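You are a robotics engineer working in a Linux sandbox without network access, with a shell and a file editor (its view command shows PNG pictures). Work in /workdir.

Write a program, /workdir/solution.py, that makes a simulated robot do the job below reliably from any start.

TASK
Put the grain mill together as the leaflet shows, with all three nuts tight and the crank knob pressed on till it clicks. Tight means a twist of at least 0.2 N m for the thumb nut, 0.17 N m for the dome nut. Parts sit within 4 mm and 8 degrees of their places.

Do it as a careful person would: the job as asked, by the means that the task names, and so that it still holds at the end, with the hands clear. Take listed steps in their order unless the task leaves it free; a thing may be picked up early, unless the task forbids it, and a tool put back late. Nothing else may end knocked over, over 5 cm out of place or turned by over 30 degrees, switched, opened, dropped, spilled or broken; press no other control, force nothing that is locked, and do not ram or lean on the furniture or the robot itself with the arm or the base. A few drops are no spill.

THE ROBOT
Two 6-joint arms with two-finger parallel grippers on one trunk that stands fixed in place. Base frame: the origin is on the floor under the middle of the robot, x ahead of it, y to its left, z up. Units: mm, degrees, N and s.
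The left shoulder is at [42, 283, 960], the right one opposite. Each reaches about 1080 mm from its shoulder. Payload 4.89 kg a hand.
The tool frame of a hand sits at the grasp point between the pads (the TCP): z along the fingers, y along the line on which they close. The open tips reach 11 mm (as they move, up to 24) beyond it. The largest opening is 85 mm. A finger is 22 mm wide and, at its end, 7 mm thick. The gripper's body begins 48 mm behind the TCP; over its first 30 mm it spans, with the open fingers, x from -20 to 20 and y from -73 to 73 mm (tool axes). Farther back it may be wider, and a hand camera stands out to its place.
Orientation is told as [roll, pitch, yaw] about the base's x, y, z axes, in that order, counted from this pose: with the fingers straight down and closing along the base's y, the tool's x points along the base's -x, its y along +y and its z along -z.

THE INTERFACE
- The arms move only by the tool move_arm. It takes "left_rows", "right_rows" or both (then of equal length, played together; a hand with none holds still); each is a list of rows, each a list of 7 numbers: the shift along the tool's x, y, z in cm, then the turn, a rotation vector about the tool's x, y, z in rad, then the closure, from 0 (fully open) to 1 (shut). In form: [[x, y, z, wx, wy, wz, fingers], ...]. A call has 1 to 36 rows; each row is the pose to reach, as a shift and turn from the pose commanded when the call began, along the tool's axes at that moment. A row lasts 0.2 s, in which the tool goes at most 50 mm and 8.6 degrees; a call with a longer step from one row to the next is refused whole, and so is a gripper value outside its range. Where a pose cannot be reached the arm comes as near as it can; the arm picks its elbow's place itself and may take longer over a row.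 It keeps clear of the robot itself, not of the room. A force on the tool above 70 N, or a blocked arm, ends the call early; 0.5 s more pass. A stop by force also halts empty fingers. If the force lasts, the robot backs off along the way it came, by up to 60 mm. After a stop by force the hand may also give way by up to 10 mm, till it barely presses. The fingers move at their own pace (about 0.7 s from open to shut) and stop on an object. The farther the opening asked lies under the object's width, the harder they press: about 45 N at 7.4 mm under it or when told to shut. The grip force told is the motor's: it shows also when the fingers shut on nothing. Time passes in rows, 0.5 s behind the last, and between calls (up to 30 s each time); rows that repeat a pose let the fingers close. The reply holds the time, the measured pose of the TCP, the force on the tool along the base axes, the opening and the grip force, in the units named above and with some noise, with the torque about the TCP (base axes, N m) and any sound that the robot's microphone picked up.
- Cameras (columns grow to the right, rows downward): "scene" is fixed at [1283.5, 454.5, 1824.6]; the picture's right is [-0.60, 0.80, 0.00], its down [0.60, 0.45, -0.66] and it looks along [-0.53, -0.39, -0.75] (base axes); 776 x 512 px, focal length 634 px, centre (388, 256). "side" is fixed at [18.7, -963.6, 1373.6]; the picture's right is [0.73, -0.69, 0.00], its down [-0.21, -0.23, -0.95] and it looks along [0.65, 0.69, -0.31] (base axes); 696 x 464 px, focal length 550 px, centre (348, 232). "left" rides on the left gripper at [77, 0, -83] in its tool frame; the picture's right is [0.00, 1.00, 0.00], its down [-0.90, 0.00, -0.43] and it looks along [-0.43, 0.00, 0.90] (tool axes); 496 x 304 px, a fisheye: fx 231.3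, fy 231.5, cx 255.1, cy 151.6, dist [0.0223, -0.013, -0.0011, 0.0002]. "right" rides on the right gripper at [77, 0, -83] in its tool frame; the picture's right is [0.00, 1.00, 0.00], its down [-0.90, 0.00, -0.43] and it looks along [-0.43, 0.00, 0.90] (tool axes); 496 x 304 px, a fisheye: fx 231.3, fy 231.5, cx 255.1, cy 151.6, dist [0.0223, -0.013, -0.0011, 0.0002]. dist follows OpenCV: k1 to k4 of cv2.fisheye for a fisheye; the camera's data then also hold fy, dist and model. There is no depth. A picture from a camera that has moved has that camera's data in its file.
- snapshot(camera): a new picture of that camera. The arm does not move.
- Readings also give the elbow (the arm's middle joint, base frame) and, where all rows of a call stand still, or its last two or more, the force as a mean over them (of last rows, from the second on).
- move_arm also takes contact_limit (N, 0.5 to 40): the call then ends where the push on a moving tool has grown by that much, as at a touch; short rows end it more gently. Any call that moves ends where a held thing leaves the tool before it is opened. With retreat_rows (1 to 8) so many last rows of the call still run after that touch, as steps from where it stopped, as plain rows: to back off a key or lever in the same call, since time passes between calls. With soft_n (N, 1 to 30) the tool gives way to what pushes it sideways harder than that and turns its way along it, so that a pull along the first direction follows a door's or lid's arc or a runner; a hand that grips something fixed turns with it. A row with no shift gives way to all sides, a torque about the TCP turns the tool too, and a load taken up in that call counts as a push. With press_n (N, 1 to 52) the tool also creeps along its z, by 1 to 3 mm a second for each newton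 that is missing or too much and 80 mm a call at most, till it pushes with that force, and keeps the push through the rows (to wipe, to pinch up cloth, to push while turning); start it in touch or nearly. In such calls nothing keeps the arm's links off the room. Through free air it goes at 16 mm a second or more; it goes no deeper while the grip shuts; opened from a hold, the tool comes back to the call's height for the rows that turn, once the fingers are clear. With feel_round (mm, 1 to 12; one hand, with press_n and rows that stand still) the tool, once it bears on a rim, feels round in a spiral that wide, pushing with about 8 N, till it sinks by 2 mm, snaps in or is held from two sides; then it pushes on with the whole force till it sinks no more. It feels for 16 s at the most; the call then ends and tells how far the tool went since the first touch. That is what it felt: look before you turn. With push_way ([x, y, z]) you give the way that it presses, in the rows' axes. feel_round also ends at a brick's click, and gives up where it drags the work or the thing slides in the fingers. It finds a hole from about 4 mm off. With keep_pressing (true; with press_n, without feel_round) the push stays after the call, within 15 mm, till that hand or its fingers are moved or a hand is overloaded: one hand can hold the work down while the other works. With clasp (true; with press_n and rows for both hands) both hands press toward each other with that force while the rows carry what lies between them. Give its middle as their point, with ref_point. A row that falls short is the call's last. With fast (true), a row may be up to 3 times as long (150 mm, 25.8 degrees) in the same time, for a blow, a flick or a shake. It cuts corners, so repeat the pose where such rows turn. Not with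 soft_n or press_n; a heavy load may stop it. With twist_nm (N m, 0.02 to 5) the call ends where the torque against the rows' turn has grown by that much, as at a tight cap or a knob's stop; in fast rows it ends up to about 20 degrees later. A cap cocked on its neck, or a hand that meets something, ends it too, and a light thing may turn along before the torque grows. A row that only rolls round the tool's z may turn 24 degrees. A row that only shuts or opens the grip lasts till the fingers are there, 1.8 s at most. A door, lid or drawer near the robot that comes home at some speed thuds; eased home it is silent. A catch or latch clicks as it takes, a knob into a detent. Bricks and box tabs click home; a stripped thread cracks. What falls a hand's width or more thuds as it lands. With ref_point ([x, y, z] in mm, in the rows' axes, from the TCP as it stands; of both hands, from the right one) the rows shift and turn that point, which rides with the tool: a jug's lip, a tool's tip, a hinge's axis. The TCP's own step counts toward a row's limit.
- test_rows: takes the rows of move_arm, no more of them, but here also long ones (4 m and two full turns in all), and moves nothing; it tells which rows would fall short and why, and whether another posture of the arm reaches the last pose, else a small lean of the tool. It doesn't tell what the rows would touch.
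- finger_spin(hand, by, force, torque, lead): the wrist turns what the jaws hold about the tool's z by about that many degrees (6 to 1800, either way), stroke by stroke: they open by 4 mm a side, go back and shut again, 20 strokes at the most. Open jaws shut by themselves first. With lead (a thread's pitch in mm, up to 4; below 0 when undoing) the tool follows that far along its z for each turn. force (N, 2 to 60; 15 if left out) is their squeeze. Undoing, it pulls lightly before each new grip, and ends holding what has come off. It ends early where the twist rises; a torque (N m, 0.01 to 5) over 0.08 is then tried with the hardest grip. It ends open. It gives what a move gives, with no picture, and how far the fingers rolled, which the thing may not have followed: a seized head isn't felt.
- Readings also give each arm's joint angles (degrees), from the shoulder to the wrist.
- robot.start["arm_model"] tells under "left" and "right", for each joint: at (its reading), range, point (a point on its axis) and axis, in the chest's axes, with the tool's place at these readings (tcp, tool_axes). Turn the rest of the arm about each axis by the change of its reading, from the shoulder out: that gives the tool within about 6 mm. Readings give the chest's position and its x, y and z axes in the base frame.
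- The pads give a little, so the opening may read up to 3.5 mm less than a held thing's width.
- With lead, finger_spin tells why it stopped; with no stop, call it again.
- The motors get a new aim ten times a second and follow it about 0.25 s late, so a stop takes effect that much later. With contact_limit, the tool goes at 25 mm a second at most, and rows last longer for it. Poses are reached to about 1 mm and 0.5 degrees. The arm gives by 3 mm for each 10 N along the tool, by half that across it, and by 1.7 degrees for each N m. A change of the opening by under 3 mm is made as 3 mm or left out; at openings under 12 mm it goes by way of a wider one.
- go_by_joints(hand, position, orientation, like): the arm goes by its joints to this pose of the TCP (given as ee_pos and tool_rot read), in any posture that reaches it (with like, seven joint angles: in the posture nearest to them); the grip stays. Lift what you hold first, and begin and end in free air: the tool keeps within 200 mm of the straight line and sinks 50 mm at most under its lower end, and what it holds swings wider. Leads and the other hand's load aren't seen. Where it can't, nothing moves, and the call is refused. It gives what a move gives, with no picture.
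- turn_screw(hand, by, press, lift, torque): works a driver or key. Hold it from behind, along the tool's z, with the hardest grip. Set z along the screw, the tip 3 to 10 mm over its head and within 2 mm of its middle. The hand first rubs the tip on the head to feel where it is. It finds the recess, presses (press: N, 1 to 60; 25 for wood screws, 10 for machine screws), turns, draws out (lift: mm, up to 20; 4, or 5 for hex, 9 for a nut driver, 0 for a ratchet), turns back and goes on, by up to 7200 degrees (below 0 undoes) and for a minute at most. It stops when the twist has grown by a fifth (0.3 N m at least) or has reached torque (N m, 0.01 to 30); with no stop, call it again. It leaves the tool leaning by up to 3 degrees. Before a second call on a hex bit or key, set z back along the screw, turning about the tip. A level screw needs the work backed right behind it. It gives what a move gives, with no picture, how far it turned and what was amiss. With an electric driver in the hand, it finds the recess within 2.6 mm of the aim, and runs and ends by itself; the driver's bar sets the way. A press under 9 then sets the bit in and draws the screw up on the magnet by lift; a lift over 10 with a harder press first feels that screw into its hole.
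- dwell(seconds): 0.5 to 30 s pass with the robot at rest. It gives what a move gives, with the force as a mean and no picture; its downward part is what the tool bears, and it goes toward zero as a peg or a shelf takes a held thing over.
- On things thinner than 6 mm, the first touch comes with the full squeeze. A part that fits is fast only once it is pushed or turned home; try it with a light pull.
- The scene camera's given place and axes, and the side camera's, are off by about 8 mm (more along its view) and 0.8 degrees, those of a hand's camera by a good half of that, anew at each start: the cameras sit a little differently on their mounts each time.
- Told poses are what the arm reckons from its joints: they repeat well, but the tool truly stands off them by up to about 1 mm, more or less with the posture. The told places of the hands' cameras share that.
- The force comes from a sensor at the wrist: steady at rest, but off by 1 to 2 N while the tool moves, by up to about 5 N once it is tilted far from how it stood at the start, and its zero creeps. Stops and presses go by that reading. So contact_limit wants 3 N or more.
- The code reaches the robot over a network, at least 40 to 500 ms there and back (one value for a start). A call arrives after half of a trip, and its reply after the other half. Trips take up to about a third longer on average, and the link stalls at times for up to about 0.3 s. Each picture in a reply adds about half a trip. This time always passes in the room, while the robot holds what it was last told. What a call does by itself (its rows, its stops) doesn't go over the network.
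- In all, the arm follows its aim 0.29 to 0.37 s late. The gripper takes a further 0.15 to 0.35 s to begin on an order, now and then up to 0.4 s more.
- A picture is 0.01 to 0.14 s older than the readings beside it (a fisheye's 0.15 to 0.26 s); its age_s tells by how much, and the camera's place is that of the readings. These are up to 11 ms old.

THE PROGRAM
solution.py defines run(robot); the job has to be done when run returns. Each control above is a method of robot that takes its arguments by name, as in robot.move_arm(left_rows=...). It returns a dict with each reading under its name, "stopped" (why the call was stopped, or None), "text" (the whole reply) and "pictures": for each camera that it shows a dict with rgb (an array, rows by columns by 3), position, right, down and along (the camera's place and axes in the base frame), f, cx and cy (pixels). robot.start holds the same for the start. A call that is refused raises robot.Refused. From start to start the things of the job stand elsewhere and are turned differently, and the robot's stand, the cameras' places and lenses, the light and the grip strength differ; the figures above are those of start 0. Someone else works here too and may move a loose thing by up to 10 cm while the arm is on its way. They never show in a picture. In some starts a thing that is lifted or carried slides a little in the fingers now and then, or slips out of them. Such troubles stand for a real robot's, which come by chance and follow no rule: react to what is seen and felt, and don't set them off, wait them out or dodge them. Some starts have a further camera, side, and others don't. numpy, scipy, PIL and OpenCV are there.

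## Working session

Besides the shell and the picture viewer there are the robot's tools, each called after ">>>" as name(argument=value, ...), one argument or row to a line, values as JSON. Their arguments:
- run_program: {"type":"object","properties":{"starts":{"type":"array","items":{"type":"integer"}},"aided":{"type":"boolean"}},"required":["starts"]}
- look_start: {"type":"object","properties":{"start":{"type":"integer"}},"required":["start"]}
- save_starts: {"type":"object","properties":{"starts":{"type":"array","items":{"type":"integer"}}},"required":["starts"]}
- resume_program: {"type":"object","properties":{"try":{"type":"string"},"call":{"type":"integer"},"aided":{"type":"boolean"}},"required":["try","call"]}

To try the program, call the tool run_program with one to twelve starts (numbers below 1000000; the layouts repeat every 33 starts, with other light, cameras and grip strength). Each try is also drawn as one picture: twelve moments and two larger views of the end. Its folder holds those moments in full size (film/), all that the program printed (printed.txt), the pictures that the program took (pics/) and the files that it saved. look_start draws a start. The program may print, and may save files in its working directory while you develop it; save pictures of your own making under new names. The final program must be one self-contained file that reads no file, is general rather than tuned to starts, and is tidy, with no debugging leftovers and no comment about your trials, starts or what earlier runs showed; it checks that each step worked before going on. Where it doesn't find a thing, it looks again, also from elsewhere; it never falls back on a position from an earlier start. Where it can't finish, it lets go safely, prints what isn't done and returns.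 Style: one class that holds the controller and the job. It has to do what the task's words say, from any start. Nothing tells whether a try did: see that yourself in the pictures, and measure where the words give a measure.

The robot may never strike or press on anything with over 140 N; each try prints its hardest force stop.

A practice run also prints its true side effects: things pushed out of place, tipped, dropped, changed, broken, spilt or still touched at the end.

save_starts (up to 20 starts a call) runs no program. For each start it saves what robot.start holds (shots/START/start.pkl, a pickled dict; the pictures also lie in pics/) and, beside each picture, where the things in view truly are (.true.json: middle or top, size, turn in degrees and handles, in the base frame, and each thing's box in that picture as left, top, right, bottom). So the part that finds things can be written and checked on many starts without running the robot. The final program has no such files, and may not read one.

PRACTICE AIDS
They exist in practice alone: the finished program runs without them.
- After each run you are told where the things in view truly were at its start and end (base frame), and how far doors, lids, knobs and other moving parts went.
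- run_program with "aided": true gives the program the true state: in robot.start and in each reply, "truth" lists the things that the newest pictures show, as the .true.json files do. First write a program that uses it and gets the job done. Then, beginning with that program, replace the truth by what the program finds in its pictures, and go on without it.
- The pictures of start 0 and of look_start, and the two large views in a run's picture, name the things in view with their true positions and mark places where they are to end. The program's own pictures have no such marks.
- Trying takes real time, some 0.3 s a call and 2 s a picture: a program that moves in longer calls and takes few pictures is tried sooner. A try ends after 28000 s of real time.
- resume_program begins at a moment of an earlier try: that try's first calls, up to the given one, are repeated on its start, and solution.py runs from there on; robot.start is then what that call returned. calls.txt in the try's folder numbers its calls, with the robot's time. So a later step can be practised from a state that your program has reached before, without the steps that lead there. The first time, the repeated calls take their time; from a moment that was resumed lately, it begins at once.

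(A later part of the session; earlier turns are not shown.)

>>> run_program(
  starts=[400,401,402,403,404,405,406,407,408,409,410,411],
  aided=false,
)

```text
start 400: the program ran to its end; ended at 1596 s after 613 calls; force stops 0; side effects: none; picture: runs/041_start400/film.png
truly, at the start (base frame, mm): mill body middle [683.0, -75.0, 1013.0], turned -78.0 degrees; bed stone middle [646.0, 379.0, 933.0], turned -92.0 degrees; mill spring middle [799.0, -389.0, 933.0], turned 89.0 degrees; runner stone middle [642.0, 259.0, 934.0], turned -92.0 degrees; mill spindle middle [758.0, 210.0, 1011.0], turned -92.0 degrees; feed cone middle [775.0, -340.0, 934.0], turned -90.0 degrees; stone casing middle [744.0, 310.0, 948.0], turned -92.0 degrees; grain hopper middle [754.0, 490.0, 951.0], turned 92.0 degrees; mill bridge middle [700.0, -213.0, 938.0], turned 0.0 degrees; bronze bushing middle [683.0, -382.0, 932.0], turned -61.0 degrees; nylon collar middle [734.0, -298.0, 933.0], turned -2.0 degrees; mill crank middle [647.0, -279.0, 947.0], turned 178.0 degrees; flour tray middle [706.0, 101.0, 946.0], turned 95.0 degrees; thumb nut middle [625.0, -335.0, 930.0], turned -90.0 degrees; thumb nut middle [686.0, -326.0, 930.0], turned -177.0 degrees; dome nut middle [725.0, -390.0, 933.0], turned -90.0 degrees
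truly, at the end (base frame, mm): mill body middle [685.0, -70.0, 1013.0], turned -91.0 degrees; bed stone middle [685.0, -69.0, 1000.0], turned -142.0 degrees; mill spring middle [685.0, -70.0, 1000.0], turned 78.0 degrees; runner stone middle [685.0, -70.0, 1021.0], turned 171.0 degrees; mill spindle middle [685.0, -71.0, 1062.0], turned 175.0 degrees; feed cone middle [685.0, -70.0, 1043.0], turned -88.0 degrees; stone casing middle [686.0, -70.0, 1015.0], turned -128.0 degrees; grain hopper middle [686.0, -71.0, 1061.0], turned 51.0 degrees; mill bridge middle [686.0, -70.0, 1095.0], turned -91.0 degrees; bronze bushing middle [685.0, -71.0, 1100.0], turned -16.0 degrees; nylon collar middle [685.0, -71.0, 1120.0], turned 51.0 degrees; mill crank middle [684.0, -117.0, 1145.0], turned -91.0 degrees; flour tray middle [659.0, -68.0, 948.0], turned -91.0 degrees; thumb nut middle [686.0, -8.0, 1107.0], turned -85.0 degrees; thumb nut middle [685.0, -132.0, 1107.0], turned 121.0 degrees; dome nut middle [685.0, -72.0, 1149.0], turned 175.0 degrees
the runner stone slipped out of the fingers
The mill is put together.

start 401: the program ran to its end; ended at 1665 s after 608 calls; force stops 0; side effects: none; picture: runs/041_start401/film.png
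truly, at the start (base frame, mm): mill body middle [685.0, -23.0, 1013.0], turned 1.0 degrees; bed stone middle [563.0, 496.0, 933.0], turned -53.0 degrees; mill spring middle [725.0, -340.0, 933.0], turned -90.0 degrees; runner stone middle [568.0, 325.0, 934.0], turned 26.0 degrees; mill spindle middle [710.0, 255.0, 1011.0], turned -90.0 degrees; feed cone middle [743.0, -253.0, 934.0], turned 87.0 degrees; stone casing middle [730.0, 399.0, 948.0], turned -172.0 degrees; grain hopper middle [699.0, 546.0, 951.0], turned -103.0 degrees; mill bridge middle [650.0, -163.0, 938.0], turned 0.0 degrees; bronze bushing middle [552.0, -246.0, 932.0], turned 89.0 degrees; nylon collar middle [625.0, -340.0, 933.0], turned -90.0 degrees; mill crank middle [640.0, -220.0, 948.0], turned 0.0 degrees; flour tray middle [651.0, 150.0, 946.0], turned -90.0 degrees; thumb nut middle [603.0, -286.0, 930.0], turned -114.0 degrees; thumb nut middle [553.0, -354.0, 930.0], turned 56.0 degrees; dome nut middle [675.0, -340.0, 933.0], turned -90.0 degrees
truly, at the end (base frame, mm): mill body middle [681.0, -21.0, 1013.0], turned -89.0 degrees; bed stone middle [681.0, -21.0, 1000.0], turned -105.0 degrees; mill spring middle [680.0, -22.0, 1000.0], turned -80.0 degrees; runner stone middle [681.0, -20.0, 1021.0], turned -7.0 degrees; mill spindle middle [681.0, -21.0, 1061.0], turned -94.0 degrees; feed cone middle [681.0, -20.0, 1043.0], turned -175.0 degrees; stone casing middle [681.0, -21.0, 1015.0], turned 160.0 degrees; grain hopper middle [681.0, -20.0, 1061.0], turned -145.0 degrees; mill bridge middle [681.0, -21.0, 1095.0], turned 91.0 degrees; bronze bushing middle [681.0, -21.0, 1100.0], turned 166.0 degrees; nylon collar middle [680.0, -21.0, 1120.0], turned -87.0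 degrees; mill crank middle [681.0, -66.0, 1145.0], turned -90.0 degrees; flour tray middle [655.0, -22.0, 948.0], turned -89.0 degrees; thumb nut middle [682.0, -83.0, 1107.0], turned -175.0 degrees; thumb nut middle [680.0, 41.0, 1107.0], turned 69.0 degrees; dome nut middle [681.0, -21.0, 1149.0], turned -134.0 degrees
The mill is put together.

start 402: the program ran to its end; ended at 1436 s after 574 calls; force stops 0; side effects: none; picture: runs/041_start402/film.png
truly, at the start (base frame, mm): mill body middle [752.0, -121.0, 1013.0], turned -88.0 degrees; bed stone middle [658.0, 178.0, 933.0], turned 81.0 degrees; mill spring middle [861.0, -440.0, 929.0], turned -163.0 degrees; runner stone middle [670.0, 417.0, 934.0], turned 8.0 degrees; mill spindle middle [810.0, 155.0, 1011.0], turned -90.0 degrees; feed cone middle [825.0, -390.0, 934.0], turned -90.0 degrees; stone casing middle [792.0, 255.0, 948.0], turned -90.0 degrees; grain hopper middle [792.0, 385.0, 951.0], turned -90.0 degrees; mill bridge middle [750.0, -263.0, 938.0], turned 0.0 degrees; bronze bushing middle [658.0, -315.0, 932.0], turned 96.0 degrees; nylon collar middle [824.0, -317.0, 933.0], turned -170.0 degrees; mill crank middle [740.0, -320.0, 948.0], turned 0.0 degrees; flour tray middle [751.0, 50.0, 946.0], turned -90.0 degrees; thumb nut middle [657.0, -386.0, 930.0], turned -145.0 degrees; thumb nut middle [729.0, -448.0, 930.0], turned -79.0 degrees; dome nut middle [708.0, -398.0, 933.0], turned 112.0 degrees
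truly, at the end (base frame, mm): mill body middle [751.0, -121.0, 1013.0], turned -88.0 degrees; bed stone middle [751.0, -121.0, 1000.0], turned 56.0 degrees; runner stone middle [751.0, -121.0, 1021.0], turned 172.0 degrees; mill spindle middle [751.0, -121.0, 1061.0], turned 86.0 degrees; feed cone middle [751.0, -121.0, 1043.0], turned -115.0 degrees; stone casing middle [751.0, -121.0, 1015.0], turned -121.0 degrees; grain hopper middle [751.0, -121.0, 1061.0], turned -132.0 degrees; mill bridge middle [751.0, -121.0, 1095.0], turned -89.0 degrees; bronze bushing middle [751.0, -121.0, 1100.0], turned 106.0 degrees; nylon collar middle [751.0, -121.0, 1120.0], turned 173.0 degrees; mill crank middle [751.0, -167.0, 1145.0], turned -90.0 degrees; flour tray middle [724.0, -122.0, 948.0], turned -88.0 degrees; thumb nut middle [753.0, -183.0, 1107.0], turned -169.0 degrees; thumb nut middle [749.0, -59.0, 1107.0], turned -38.0 degrees; dome nut middle [751.0, -122.0, 1149.0], turned -66.0 degrees; crank knob middle [750.0, -212.0, 1161.0], turned 63.0 degrees
the crank slipped out of the fingers
The mill is put together.

start 403: the program ran to its end; ended at 1493 s after 596 calls; force stops 0; side effects: none; picture: runs/041_start403/film.png
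truly, at the start (base frame, mm): mill body middle [645.0, -32.0, 1013.0], turned -92.0 degrees; bed stone middle [614.0, 383.0, 933.0], turned -5.0 degrees; mill spring middle [592.0, -279.0, 933.0], turned 98.0 degrees; runner stone middle [608.0, 297.0, 934.0], turned -95.0 degrees; mill spindle middle [722.0, 243.0, 1011.0], turned -95.0 degrees; feed cone middle [725.0, -290.0, 934.0], turned -90.0 degrees; stone casing middle [712.0, 344.0, 948.0], turned -95.0 degrees; grain hopper middle [662.0, 543.0, 950.0], turned 23.0 degrees; mill bridge middle [650.0, -163.0, 938.0], turned 0.0 degrees; bronze bushing middle [541.0, -272.0, 925.0], turned 9.0 degrees; nylon collar middle [625.0, -340.0, 933.0], turned -90.0 degrees; mill crank middle [640.0, -220.0, 948.0], turned 0.0 degrees; flour tray middle [655.0, 143.0, 946.0], turned -95.0 degrees; thumb nut middle [732.0, -233.0, 930.0], turned 166.0 degrees; thumb nut middle [582.0, -322.0, 930.0], turned 0.0 degrees; dome nut middle [675.0, -340.0, 933.0], turned -90.0 degrees
truly, at the end (base frame, mm): mill body middle [638.0, -21.0, 1013.0], turned -90.0 degrees; bed stone middle [638.0, -21.0, 1000.0], turned -10.0 degrees; mill spring middle [637.0, -22.0, 1000.0], turned 72.0 degrees; runner stone middle [637.0, -21.0, 1021.0], turned 172.0 degrees; mill spindle middle [637.0, -21.0, 1062.0], turned 175.0 degrees; feed cone middle [637.0, -20.0, 1043.0], turned -34.0 degrees; stone casing middle [638.0, -21.0, 1015.0], turned -124.0 degrees; grain hopper middle [638.0, -20.0, 1061.0], turned -31.0 degrees; mill bridge middle [638.0, -21.0, 1095.0], turned 90.0 degrees; bronze bushing middle [637.0, -21.0, 1100.0], turned 107.0 degrees; nylon collar middle [637.0, -21.0, 1120.0], turned -51.0 degrees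; mill crank middle [636.0, -67.0, 1145.0], turned -91.0 degrees; flour tray middle [611.0, -21.0, 948.0], turned -90.0 degrees; thumb nut middle [638.0, -83.0, 1107.0], turned 140.0 degrees; thumb nut middle [637.0, 41.0, 1107.0], turned 14.0 degrees; dome nut middle [637.0, -22.0, 1149.0], turned 158.0 degrees
The mill is put together.

start 404: the program ran to its end; ended at 1556 s after 651 calls; force stops 0; side effects: none; picture: runs/041_start404/film.png
truly, at the start (base frame, mm): mill body middle [725.0, 23.0, 1013.0], turned -85.0 degrees; bed stone middle [723.0, 489.0, 933.0], turned -90.0 degrees; mill spring middle [837.0, -193.0, 933.0], turned -29.0 degrees; runner stone middle [687.0, 347.0, 934.0], turned 150.0 degrees; mill spindle middle [842.0, 325.0, 1011.0], turned -90.0 degrees; feed cone middle [847.0, -295.0, 934.0], turned 170.0 degrees; stone casing middle [823.0, 425.0, 948.0], turned -90.0 degrees; grain hopper middle [755.0, 593.0, 951.0], turned 93.0 degrees; mill bridge middle [750.0, -113.0, 938.0], turned 0.0 degrees; bronze bushing middle [725.0, -240.0, 932.0], turned -90.0 degrees; nylon collar middle [639.0, -110.0, 928.0], turned -124.0 degrees; mill crank middle [740.0, -170.0, 948.0], turned 0.0 degrees; flour tray middle [797.0, 202.0, 946.0], turned 104.0 degrees; thumb nut middle [653.0, -157.0, 930.0], turned 27.0 degrees; thumb nut middle [675.0, -292.0, 930.0], turned -90.0 degrees; dome nut middle [775.0, -290.0, 933.0], turned -90.0 degrees
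truly, at the end (base frame, mm): mill body middle [692.0, 31.0, 1013.0], turned -90.0 degrees; bed stone middle [692.0, 32.0, 1000.0], turned -139.0 degrees; mill spring middle [692.0, 32.0, 1000.0], turned -45.0 degrees; runner stone middle [693.0, 31.0, 1021.0], turned -7.0 degrees; mill spindle middle [693.0, 31.0, 1062.0], turned 87.0 degrees; feed cone middle [693.0, 31.0, 1043.0], turned 71.0 degrees; stone casing middle [693.0, 31.0, 1015.0], turned -121.0 degrees; grain hopper middle [693.0, 30.0, 1061.0], turned 52.0 degrees; mill bridge middle [693.0, 31.0, 1095.0], turned 90.0 degrees; bronze bushing middle [693.0, 30.0, 1100.0], turned -74.0 degrees; nylon collar middle [694.0, 30.0, 1120.0], turned -132.0 degrees; mill crank middle [694.0, -16.0, 1145.0], turned -89.0 degrees; flour tray middle [666.0, 32.0, 948.0], turned -90.0 degrees; thumb nut middle [692.0, 93.0, 1107.0], turned 11.0 degrees; thumb nut middle [693.0, -31.0, 1107.0], turned -113.0 degrees; dome nut middle [694.0, 29.0, 1149.0], turned 112.0 degrees
The mill is put together.

start 405: the program ran to its end; ended at 1498 s after 573 calls; force stops 0; side effects: none; picture: runs/041_start405/film.png
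truly, at the start (base frame, mm): mill body middle [669.0, -82.0, 1013.0], turned -93.0 degrees; bed stone middle [638.0, 456.0, 933.0], turned 108.0 degrees; mill spring middle [775.0, -390.0, 933.0], turned -90.0 degrees; runner stone middle [618.0, 235.0, 934.0], turned 23.0 degrees; mill spindle middle [772.0, 197.0, 1011.0], turned -92.0 degrees; feed cone middle [775.0, -340.0, 934.0], turned -90.0 degrees; stone casing middle [775.0, 281.0, 948.0], turned -85.0 degrees; grain hopper middle [768.0, 420.0, 951.0], turned -68.0 degrees; mill bridge middle [700.0, -213.0, 938.0], turned 0.0 degrees; bronze bushing middle [790.0, -279.0, 932.0], turned 25.0 degrees; nylon collar middle [675.0, -390.0, 933.0], turned -90.0 degrees; mill crank middle [690.0, -270.0, 948.0], turned 0.0 degrees; flour tray middle [676.0, 96.0, 946.0], turned 178.0 degrees; thumb nut middle [664.0, -318.0, 930.0], turned 47.0 degrees; thumb nut middle [625.0, -392.0, 930.0], turned -90.0 degrees; dome nut middle [725.0, -390.0, 933.0], turned -90.0 degrees
truly, at the end (base frame, mm): mill body middle [669.0, -70.0, 1013.0], turned -91.0 degrees; bed stone middle [669.0, -70.0, 1000.0], turned 57.0 degrees; mill spring middle [669.0, -71.0, 1000.0], turned -70.0 degrees; runner stone middle [669.0, -70.0, 1021.0], turned -10.0 degrees; mill spindle middle [669.0, -71.0, 1061.0], turned -95.0 degrees; feed cone middle [669.0, -70.0, 1043.0], turned 30.0 degrees; stone casing middle [669.0, -71.0, 1015.0], turned -112.0 degrees; grain hopper middle [669.0, -72.0, 1061.0], turned -110.0 degrees; mill bridge middle [670.0, -71.0, 1095.0], turned 89.0 degrees; bronze bushing middle [669.0, -71.0, 1100.0], turned 45.0 degrees; nylon collar middle [669.0, -71.0, 1120.0], turned -77.0 degrees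; mill crank middle [668.0, -117.0, 1145.0], turned -92.0 degrees; flour tray middle [643.0, -71.0, 948.0], turned -91.0 degrees; thumb nut middle [668.0, -132.0, 1107.0], turned 49.0 degrees; thumb nut middle [670.0, -8.0, 1107.0], turned -71.0 degrees; dome nut middle [669.0, -72.0, 1149.0], turned -154.0 degrees
The mill is put together.

start 406: the program ran to its end; ended at 1542 s after 607 calls; force stops 0; side effects: none; picture: runs/041_start406/film.png
truly, at the start (base frame, mm): mill body middle [728.0, -34.0, 1013.0], turned -90.0 degrees; bed stone middle [637.0, 412.0, 933.0], turned -37.0 degrees; mill spring middle [775.0, -340.0, 933.0], turned -90.0 degrees; runner stone middle [646.0, 301.0, 934.0], turned -94.0 degrees; mill spindle middle [760.0, 247.0, 1011.0], turned -94.0 degrees; feed cone middle [793.0, -251.0, 934.0], turned 156.0 degrees; stone casing middle [768.0, 341.0, 948.0], turned 166.0 degrees; grain hopper middle [760.0, 477.0, 951.0], turned -94.0 degrees; mill bridge middle [700.0, -163.0, 938.0], turned 0.0 degrees; bronze bushing middle [810.0, -177.0, 925.0], turned -94.0 degrees; nylon collar middle [732.0, -262.0, 933.0], turned -54.0 degrees; mill crank middle [690.0, -220.0, 948.0], turned 0.0 degrees; flour tray middle [693.0, 147.0, 946.0], turned -94.0 degrees; thumb nut middle [625.0, -285.0, 930.0], turned -90.0 degrees; thumb nut middle [606.0, -330.0, 930.0], turned -169.0 degrees; dome nut middle [725.0, -340.0, 933.0], turned -90.0 degrees
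truly, at the end (base frame, mm): mill body middle [685.0, -20.0, 1013.0], turned -90.0 degrees; bed stone middle [686.0, -20.0, 1000.0], turned -73.0 degrees; mill spring middle [685.0, -20.0, 1000.0], turned -97.0 degrees; runner stone middle [685.0, -20.0, 1021.0], turned 82.0 degrees; mill spindle middle [685.0, -21.0, 1062.0], turned 175.0 degrees; feed cone middle [686.0, -20.0, 1043.0], turned 83.0 degrees; stone casing middle [686.0, -21.0, 1015.0], turned 133.0 degrees; grain hopper middle [685.0, -21.0, 1061.0], turned -139.0 degrees; mill bridge middle [686.0, -20.0, 1095.0], turned 90.0 degrees; bronze bushing middle [685.0, -21.0, 1100.0], turned -74.0 degrees; nylon collar middle [685.0, -21.0, 1120.0], turned -31.0 degrees; mill crank middle [684.0, -67.0, 1145.0], turned -91.0 degrees; flour tray middle [659.0, -20.0, 948.0], turned -90.0 degrees; thumb nut middle [685.0, 42.0, 1107.0], turned -90.0 degrees; thumb nut middle [685.0, -82.0, 1107.0], turned -171.0 degrees; dome nut middle [685.0, -22.0, 1149.0], turned 116.0 degrees
the crank slipped out of the fingers
The mill is put together.

start 407: the program ran to its end; ended at 1631 s after 604 calls; force stops 0; side effects: none; picture: runs/041_start407/film.png
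truly, at the start (base frame, mm): mill body middle [709.0, -85.0, 1013.0], turned -95.0 degrees; bed stone middle [606.0, 420.0, 933.0], turned 93.0 degrees; mill spring middle [775.0, -390.0, 933.0], turned -90.0 degrees; runner stone middle [628.0, 263.0, 934.0], turned 53.0 degrees; mill spindle middle [767.0, 205.0, 1011.0], turned -89.0 degrees; feed cone middle [810.0, -218.0, 931.0], turned 163.0 degrees; stone casing middle [767.0, 324.0, 948.0], turned 120.0 degrees; grain hopper middle [751.0, 481.0, 951.0], turned -97.0 degrees; mill bridge middle [700.0, -213.0, 938.0], turned 0.0 degrees; bronze bushing middle [675.0, -340.0, 932.0], turned -90.0 degrees; nylon collar middle [675.0, -390.0, 933.0], turned -90.0 degrees; mill crank middle [585.0, -205.0, 933.0], turned 89.0 degrees; flour tray middle [699.0, 97.0, 946.0], turned 110.0 degrees; thumb nut middle [590.0, -359.0, 926.0], turned -60.0 degrees; thumb nut middle [606.0, -409.0, 930.0], turned 88.0 degrees; dome nut middle [775.0, -286.0, 933.0], turned 154.0 degrees
truly, at the end (base frame, mm): mill body middle [720.0, -84.0, 1013.0], turned -89.0 degrees; bed stone middle [721.0, -84.0, 1000.0], turned 43.0 degrees; mill spring middle [721.0, -84.0, 1000.0], turned 2.0 degrees; runner stone middle [720.0, -84.0, 1021.0], turned 172.0 degrees; mill spindle middle [720.0, -84.0, 1061.0], turned -4.0 degrees; feed cone middle [720.0, -84.0, 1043.0], turned -23.0 degrees; stone casing middle [721.0, -84.0, 1015.0], turned 91.0 degrees; grain hopper middle [720.0, -85.0, 1061.0], turned -143.0 degrees; mill bridge middle [720.0, -84.0, 1095.0], turned -89.0 degrees; bronze bushing middle [720.0, -84.0, 1100.0], turned -14.0 degrees; nylon collar middle [719.0, -84.0, 1120.0], turned -55.0 degrees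; mill crank middle [719.0, -130.0, 1145.0], turned -90.0 degrees; flour tray middle [694.0, -84.0, 948.0], turned -89.0 degrees; thumb nut middle [721.0, -146.0, 1107.0], turned -149.0 degrees; thumb nut middle [719.0, -22.0, 1107.0], turned 106.0 degrees; dome nut middle [720.0, -85.0, 1149.0], turned -87.0 degrees
The mill is put together.

start 408: the program ran to its end; ended at 1435 s after 592 calls; force stops 0; side effects: none; picture: runs/041_start408/film.png
truly, at the start (base frame, mm): mill body middle [649.0, -80.0, 1013.0], turned -170.0 degrees; bed stone middle [716.0, 135.0, 933.0], turned -177.0 degrees; mill spring middle [725.0, -390.0, 933.0], turned -90.0 degrees; runner stone middle [592.0, 250.0, 934.0], turned -90.0 degrees; mill spindle middle [710.0, 205.0, 1011.0], turned -90.0 degrees; feed cone middle [725.0, -340.0, 934.0], turned -90.0 degrees; stone casing middle [736.0, 296.0, 948.0], turned -90.0 degrees; grain hopper middle [611.0, 484.0, 951.0], turned 82.0 degrees; mill bridge middle [650.0, -213.0, 938.0], turned 0.0 degrees; bronze bushing middle [613.0, -319.0, 932.0], turned -133.0 degrees; nylon collar middle [553.0, -407.0, 933.0], turned 115.0 degrees; mill crank middle [714.0, -273.0, 944.0], turned 18.0 degrees; flour tray middle [588.0, 113.0, 946.0], turned -11.0 degrees; thumb nut middle [536.0, -294.0, 928.0], turned -91.0 degrees; thumb nut middle [556.0, -361.0, 930.0], turned 44.0 degrees; dome nut middle [630.0, -277.0, 933.0], turned 92.0 degrees
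truly, at the end (base frame, mm): mill body middle [648.0, -71.0, 1013.0], turned -91.0 degrees; bed stone middle [648.0, -70.0, 1000.0], turned 173.0 degrees; mill spring middle [647.0, -70.0, 1000.0], turned -68.0 degrees; runner stone middle [647.0, -71.0, 1021.0], turned 80.0 degrees; mill spindle middle [648.0, -71.0, 1061.0], turned 85.0 degrees; feed cone middle [647.0, -70.0, 1043.0], turned -140.0 degrees; stone casing middle [647.0, -71.0, 1015.0], turned -111.0 degrees; grain hopper middle [647.0, -72.0, 1061.0], turned 37.0 degrees; mill bridge middle [648.0, -71.0, 1095.0], turned 89.0 degrees; bronze bushing middle [647.0, -71.0, 1100.0], turned -127.0 degrees; nylon collar middle [647.0, -71.0, 1120.0], turned 113.0 degrees; mill crank middle [646.0, -117.0, 1145.0], turned -91.0 degrees; flour tray middle [621.0, -72.0, 948.0], turned -91.0 degrees; thumb nut middle [649.0, -9.0, 1107.0], turned 152.0 degrees; thumb nut middle [647.0, -133.0, 1107.0], turned 25.0 degrees; dome nut middle [648.0, -72.0, 1149.0], turned -109.0 degrees
the casing slipped out of the fingers
The mill is put together.

start 409: the program ran to its end; ended at 1437 s after 575 calls; force stops 0; side effects: none; picture: runs/041_start409/film.png
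truly, at the start (base frame, mm): mill body middle [722.0, 27.0, 1013.0], turned -77.0 degrees; bed stone middle [692.0, 470.0, 933.0], turned -90.0 degrees; mill spring middle [841.0, -290.0, 933.0], turned 159.0 degrees; runner stone middle [644.0, 380.0, 932.0], turned -7.0 degrees; mill spindle middle [810.0, 305.0, 1011.0], turned -90.0 degrees; feed cone middle [825.0, -240.0, 934.0], turned -90.0 degrees; stone casing middle [792.0, 405.0, 948.0], turned -90.0 degrees; grain hopper middle [812.0, 531.0, 951.0], turned -79.0 degrees; mill bridge middle [750.0, -113.0, 938.0], turned 0.0 degrees; bronze bushing middle [841.0, -178.0, 932.0], turned 158.0 degrees; nylon collar middle [725.0, -290.0, 933.0], turned -90.0 degrees; mill crank middle [740.0, -170.0, 948.0], turned 0.0 degrees; flour tray middle [711.0, 223.0, 946.0], turned 86.0 degrees; thumb nut middle [675.0, -235.0, 930.0], turned -90.0 degrees; thumb nut middle [675.0, -292.0, 930.0], turned -90.0 degrees; dome nut middle [653.0, -182.0, 933.0], turned 49.0 degrees
truly, at the end (base frame, mm): mill body middle [693.0, 34.0, 1013.0], turned -90.0 degrees; bed stone middle [693.0, 34.0, 1000.0], turned -131.0 degrees; mill spring middle [694.0, 34.0, 1000.0], turned 153.0 degrees; runner stone middle [694.0, 34.0, 1021.0], turned 173.0 degrees; mill spindle middle [694.0, 33.0, 1062.0], turned 86.0 degrees; feed cone middle [694.0, 34.0, 1043.0], turned 170.0 degrees; stone casing middle [694.0, 33.0, 1015.0], turned -128.0 degrees; grain hopper middle [694.0, 32.0, 1061.0], turned -121.0 degrees; mill bridge middle [693.0, 33.0, 1095.0], turned 89.0 degrees; bronze bushing middle [694.0, 33.0, 1100.0], turned 164.0 degrees; nylon collar middle [694.0, 32.0, 1120.0], turned -83.0 degrees; mill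 crank middle [695.0, -13.0, 1145.0], turned -90.0 degrees; flour tray middle [667.0, 35.0, 948.0], turned -90.0 degrees; thumb nut middle [693.0, -28.0, 1107.0], turned -110.0 degrees; thumb nut middle [694.0, 96.0, 1107.0], turned -132.0 degrees; dome nut middle [694.0, 31.0, 1149.0], turned -127.0 degrees
The mill is put together.

start 410: the program ran to its end; ended at 1500 s after 599 calls; force stops 0; side effects: none; picture: runs/041_start410/film.png
truly, at the start (base frame, mm): mill body middle [671.0, 31.0, 1013.0], turned -87.0 degrees; bed stone middle [592.0, 470.0, 933.0], turned -90.0 degrees; mill spring middle [703.0, -292.0, 933.0], turned -22.0 degrees; runner stone middle [579.0, 384.0, 934.0], turned -5.0 degrees; mill spindle middle [710.0, 305.0, 1011.0], turned -90.0 degrees; feed cone middle [725.0, -240.0, 934.0], turned -90.0 degrees; stone casing middle [735.0, 415.0, 948.0], turned 90.0 degrees; grain hopper middle [645.0, 575.0, 951.0], turned 176.0 degrees; mill bridge middle [650.0, -113.0, 938.0], turned 0.0 degrees; bronze bushing middle [625.0, -240.0, 932.0], turned -90.0 degrees; nylon collar middle [625.0, -290.0, 933.0], turned -90.0 degrees; mill crank middle [536.0, -185.0, 933.0], turned 90.0 degrees; flour tray middle [607.0, 250.0, 946.0], turned 176.0 degrees; thumb nut middle [757.0, -97.0, 926.0], turned 24.0 degrees; thumb nut middle [759.0, -283.0, 924.0], turned -11.0 degrees; dome nut middle [744.0, -183.0, 933.0], turned 40.0 degrees
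truly, at the end (base frame, mm): mill body middle [669.0, 30.0, 1013.0], turned -86.0 degrees; mill spring middle [669.0, 32.0, 1000.0], turned -32.0 degrees; runner stone middle [669.0, 30.0, 1021.0], turned 86.0 degrees; mill spindle middle [669.0, 30.0, 1062.0], turned 1.0 degrees; feed cone middle [669.0, 30.0, 1043.0], turned -166.0 degrees; stone casing middle [669.0, 30.0, 1015.0], turned 55.0 degrees; grain hopper middle [670.0, 29.0, 1061.0], turned 136.0 degrees; mill bridge middle [669.0, 30.0, 1095.0], turned -86.0 degrees; bronze bushing middle [668.0, 29.0, 1100.0], turned -41.0 degrees; nylon collar middle [668.0, 29.0, 1120.0], turned -41.0 degrees; mill crank middle [672.0, -17.0, 1145.0], turned -85.0 degrees; flour tray middle [643.0, 27.0, 948.0], turned -86.0 degrees; thumb nut middle [673.0, -32.0, 1107.0], turned -14.0 degrees; thumb nut middle [665.0, 92.0, 1107.0], turned 8.0 degrees; dome nut middle [668.0, 28.0, 1149.0], turned 121.0 degrees; crank knob middle [675.0, -62.0, 1161.0], turned -66.0 degrees
the dome nut slipped out of the fingers
The mill is put together.

start 411: the program ran to its end; ended at 1591 s after 634 calls; force stops 0; side effects: none; picture: runs/041_start411/film.png
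truly, at the start (base frame, mm): mill body middle [654.0, -135.0, 1013.0], turned -78.0 degrees; bed stone middle [564.0, 408.0, 933.0], turned -147.0 degrees; mill spring middle [772.0, -338.0, 927.0], turned 80.0 degrees; runner stone middle [573.0, 169.0, 934.0], turned -104.0 degrees; mill spindle middle [710.0, 155.0, 1011.0], turned -90.0 degrees; feed cone middle [740.0, -410.0, 934.0], turned 149.0 degrees; stone casing middle [717.0, 244.0, 948.0], turned 163.0 degrees; grain hopper middle [707.0, 419.0, 951.0], turned -122.0 degrees; mill bridge middle [650.0, -263.0, 938.0], turned 0.0 degrees; bronze bushing middle [625.0, -390.0, 932.0], turned -90.0 degrees; nylon collar middle [760.0, -265.0, 925.0], turned -95.0 degrees; mill crank middle [581.0, -333.0, 944.0], turned -169.0 degrees; flour tray middle [653.0, 28.0, 946.0], turned -91.0 degrees; thumb nut middle [575.0, -385.0, 930.0], turned -90.0 degrees; thumb nut middle [615.0, -441.0, 930.0], turned -164.0 degrees; dome nut middle [675.0, -440.0, 933.0], turned -90.0 degrees
truly, at the end (base frame, mm): mill body middle [653.0, -121.0, 1013.0], turned -90.0 degrees; bed stone middle [652.0, -121.0, 1000.0], turned 157.0 degrees; mill spring middle [651.0, -121.0, 1000.0], turned 145.0 degrees; runner stone middle [653.0, -121.0, 1021.0], turned -100.0 degrees; mill spindle middle [653.0, -121.0, 1061.0], turned -96.0 degrees; feed cone middle [653.0, -121.0, 1043.0], turned -77.0 degrees; stone casing middle [652.0, -121.0, 1015.0], turned 132.0 degrees; grain hopper middle [651.0, -122.0, 1061.0], turned -165.0 degrees; mill bridge middle [653.0, -121.0, 1095.0], turned -90.0 degrees; bronze bushing middle [653.0, -121.0, 1100.0], turned -75.0 degrees; nylon collar middle [652.0, -121.0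, 1120.0], turned -87.0 degrees; mill crank middle [651.0, -167.0, 1145.0], turned -92.0 degrees; flour tray middle [626.0, -122.0, 948.0], turned -90.0 degrees; thumb nut middle [652.0, -183.0, 1107.0], turned -102.0 degrees; thumb nut middle [653.0, -59.0, 1107.0], turned 159.0 degrees; dome nut middle [652.0, -122.0, 1149.0], turned -97.0 degrees
the runner stone slipped out of the fingers
The mill is put together.
```

```bash
cd /workdir && for s in 400 401 402 403 404 405 406 407 408 409 410 411; do echo "--- $s"; grep -E 'felt|!!!!|SLID|HUNT|NOT THERE|REFUSED|False [0-9]|NONE|BUG|heard|caught False' runs/041_start$s/log.txt | sed -E 's/ +/ /g; s/\[[-0-9., ]*\]//g; s/\{.*\}//; s/F +Mz.*q -?[0-9]+//; s/thumb nut/T/; s/ t[0-9]+//' | cut -c1-70 | tr '\n' ';'; echo; done
```

```text
--- 400
#97 !!!! CLEAR <run_path>.Trouble: the runner stone slipped out of the;#107 HUNT runner stone 0 ;#260 caught False 3.6 of 5.0 dF ;#348 felt second T 0.28;#374 felt first T 0.25;#384 felt first T 0.26;#515 felt dome nut 0.25;#553 l    heard: snap;#612 !!!! CLEAR NoneType: None ;
--- 401
#164 gauge SLID   0.51 ;#186 gauge SLID   0.48 ;#287 gauge SLID   0.52 ;#330 felt second T 0.28;#360 felt first T 0.24;#373 felt first T 0.24;#384 felt first T 0.29;#511 felt dome nut 0.23;#548 l    heard: snap;#607 !!!! CLEAR NoneType: None ;
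--- 402
#168 gauge SLID   0.29 ;#309 felt second T 0.3;#335 felt first T 0.27;#391 r    STOP 6 (right hand): the held thing left the tool heard: thu;#391 !!!! CLEAR <run_path>.Trouble: the crank slipped out of the finge;#400 HUNT crank 0 ;#478 felt dome nut 0.24;#515 r    heard: snap;#573 !!!! CLEAR NoneType: None ;
--- 403
#225 NOT THERE;#229 confirm first T False 2 0.03 ;#237 HUNT first T 0 ;#335 felt second T 0.26;#362 felt first T 0.27;#486 felt dome nut 0.26;#521 l    heard: snap;#595 !!!! CLEAR NoneType: None ;
--- 404
#60 gauge SLID   0.56 ;#168 gauge SLID   0.36 ;#190 gauge SLID   0.48 ;#289 gauge SLID   0.59 ;#331 felt second T 0.24;#341 felt second T 0.27;#369 felt first T 0.25;#382 felt first T 0.24;#395 felt first T 0.24;#408 felt first T 0.21;#537 felt dome nut 0.25;#576 r    heard: snap;#602 plan plan_step NONE;#625 gauge SLID   0.46 ;#650 !!!! CLEAR NoneType: None ;
--- 405
#161 gauge SLID   0.42 ;#323 felt second T 0.29;#349 felt first T 0.27;#478 felt dome nut 0.25;#513 l    heard: snap;#572 !!!! CLEAR NoneType: None ;
--- 406
#92 confirm runner stone False 2 0.02 ;#100 HUNT runner stone 0 ;#334 felt second T 0.26;#360 felt first T 0.3;#414 !!!! CLEAR <run_path>.Trouble: the crank slipped out of the finge;#423 HUNT crank 0 ;#503 felt dome nut 0.28;#541 l    heard: snap;#606 !!!! CLEAR NoneType: None ;
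--- 407
#239 caught False 4.5 of 5.0 dF ;#326 felt second T 0.29;#351 felt first T 0.25;#361 felt first T 0.28;#493 felt dome nut 0.22;#503 felt dome nut 0.24;#539 r    heard: snap;#603 !!!! CLEAR NoneType: None ;
--- 408
#161 !!!! CLEAR <run_path>.Trouble: the casing slipped out of the fing;#170 HUNT casing 0 ;#182 gauge SLID   0.45 ;#345 felt second T 0.33;#371 felt first T 0.29;#496 felt dome nut 0.24;#531 l    heard: snap;#591 !!!! CLEAR NoneType: None ;
--- 409
#327 felt second T 0.3;#360 felt first T 0.26;#482 felt dome nut 0.24;#517 r    heard: snap;#549 gauge SLID   0.47 ;#574 !!!! CLEAR NoneType: None ;
--- 410
#77 NOT THERE;#81 confirm runner stone False 2 0.05 ;#89 HUNT runner stone 0 ;#163 gauge SLID   0.51 ;#186 gauge SLID   0.43 ;#285 caught False 4.8 of 5.0 dF ;#326 felt second T 0.26;#352 felt first T 0.27;#432 !!!! CLEAR <run_path>.Trouble: the dome nut slipped out of the fi;#441 HUNT dome nut 0 ;#504 felt dome nut 0.25;#539 r    heard: snap;#598 !!!! CLEAR NoneType: None ;
--- 411
#81 plan plan_step NONE;#101 confirm spring False 4 0.14 ;#109 HUNT spring 0 ;#143 !!!! CLEAR <run_path>.Trouble: the runner stone slipped out of th;#153 HUNT runner stone 0 ;#249 gauge SLID   0.52 ;#391 felt second T 0.29;#417 felt first T 0.28;#541 felt dome nut 0.26;#575 r    heard: snap;#633 !!!! CLEAR NoneType: None ;
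```

View /workdir/runs/041_start409/film.png

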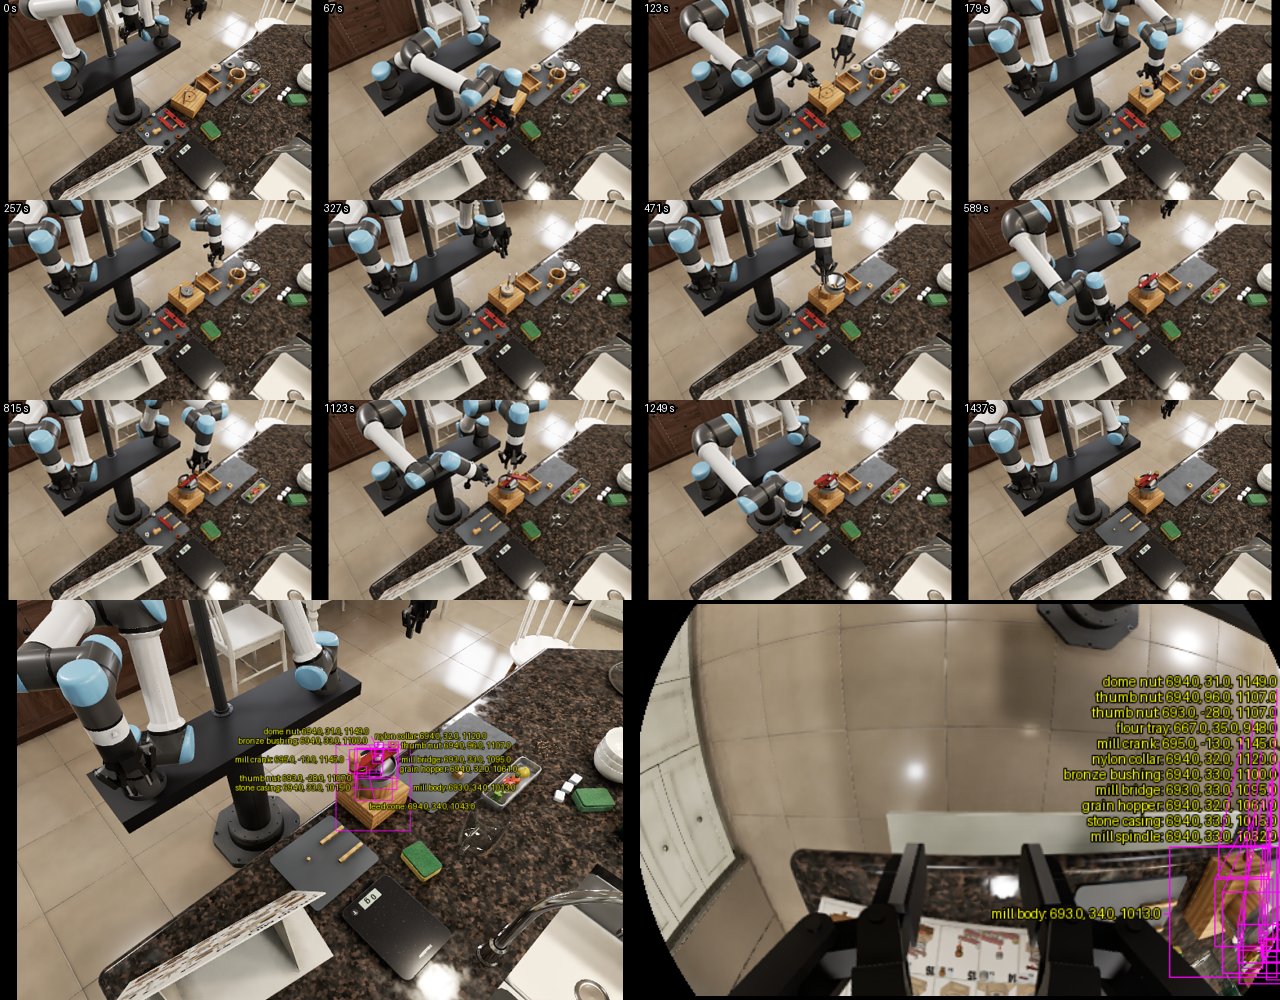

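```bash
cd /workdir; ls -t *.png pics views | head -40
```

```text
v_f.png
v_sp.png
v_a.png
v_22.png
v_h.png
v_g.png
v_carry.png
v.png
v_front.png
o_ly.png
v1.png

views:
62.pkl
61.pkl
60.pkl
58.pkl
57.pkl
55.pkl
54.pkl
53.pkl
52.pkl
50.pkl
49.pkl
48.pkl
47.pkl
46.pkl
44.pkl
43.pkl
42.pkl
41.pkl
40.pkl
39.pkl
38.pkl
37.pkl
35.pkl
34.pkl
51.pkl
45.pkl
36.pkl
```

```bash
cd /workdir && ls pics | head -40; ls pics | grep -i leaf; ls start0/pics; ls runs | head -30
```

```text
000_left.json
000_left.png
000_right.json
000_right.png
000_scene.json
000_scene.png
000_side.json
000_side.png
004_start0
005_start0
006_start1
006_start11
006_start12
006_start18
006_start2
006_start32
007_start0
007_start15
007_start2
007_start32
008_start9
009_start9
010_start9
011_start9
012_start9
013_start9
014_start9
015_start9
016_start9
017_start9
018_start9
019_start9
020_start9
021_start9
022_start9
023_start0
023_start2
024_start33
```

```bash
cd /workdir && ls runs/004_start0 runs/004_start0/pics runs/005_start0 runs/005_start0/pics | head -70; ls /tmp/*.png 2>/dev/null | head -30
```

```text
runs/004_start0:
calls.txt
film
film.png
log.pkl
pics
printed.txt
solution.py

runs/004_start0/pics:
000_left.json
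000_left.png
000_right.json
000_right.png
000_scene.json
000_scene.png
000_side.json
000_side.png
002_right.json
002_right.png
004_right.json
004_right.png
007_right.json
007_right.png
009_right.json
009_right.png
011_right.json
011_right.png
014_right.json
014_right.png
017_left.json
017_left.png
020_left.json
020_left.png
024_left.json
024_left.png
026_left.json
026_left.png
031_left.json
031_left.png
035_left.json
035_left.png
038_left.json
038_left.png

runs/005_start0:
calls.txt
film
film.png
log.pkl
pics
printed.txt
solution.py

runs/005_start0/pics:
000_left.json
000_left.png
000_right.json
000_right.png
000_scene.json
000_scene.png
000_side.json
000_side.png
003_right.json
003_right.png
006_right.json
006_right.png
008_right.json
008_right.png
011_right.json
/tmp/a.png
/tmp/b.png
/tmp/leaf.png
/tmp/m1.png
/tmp/m2.png
```

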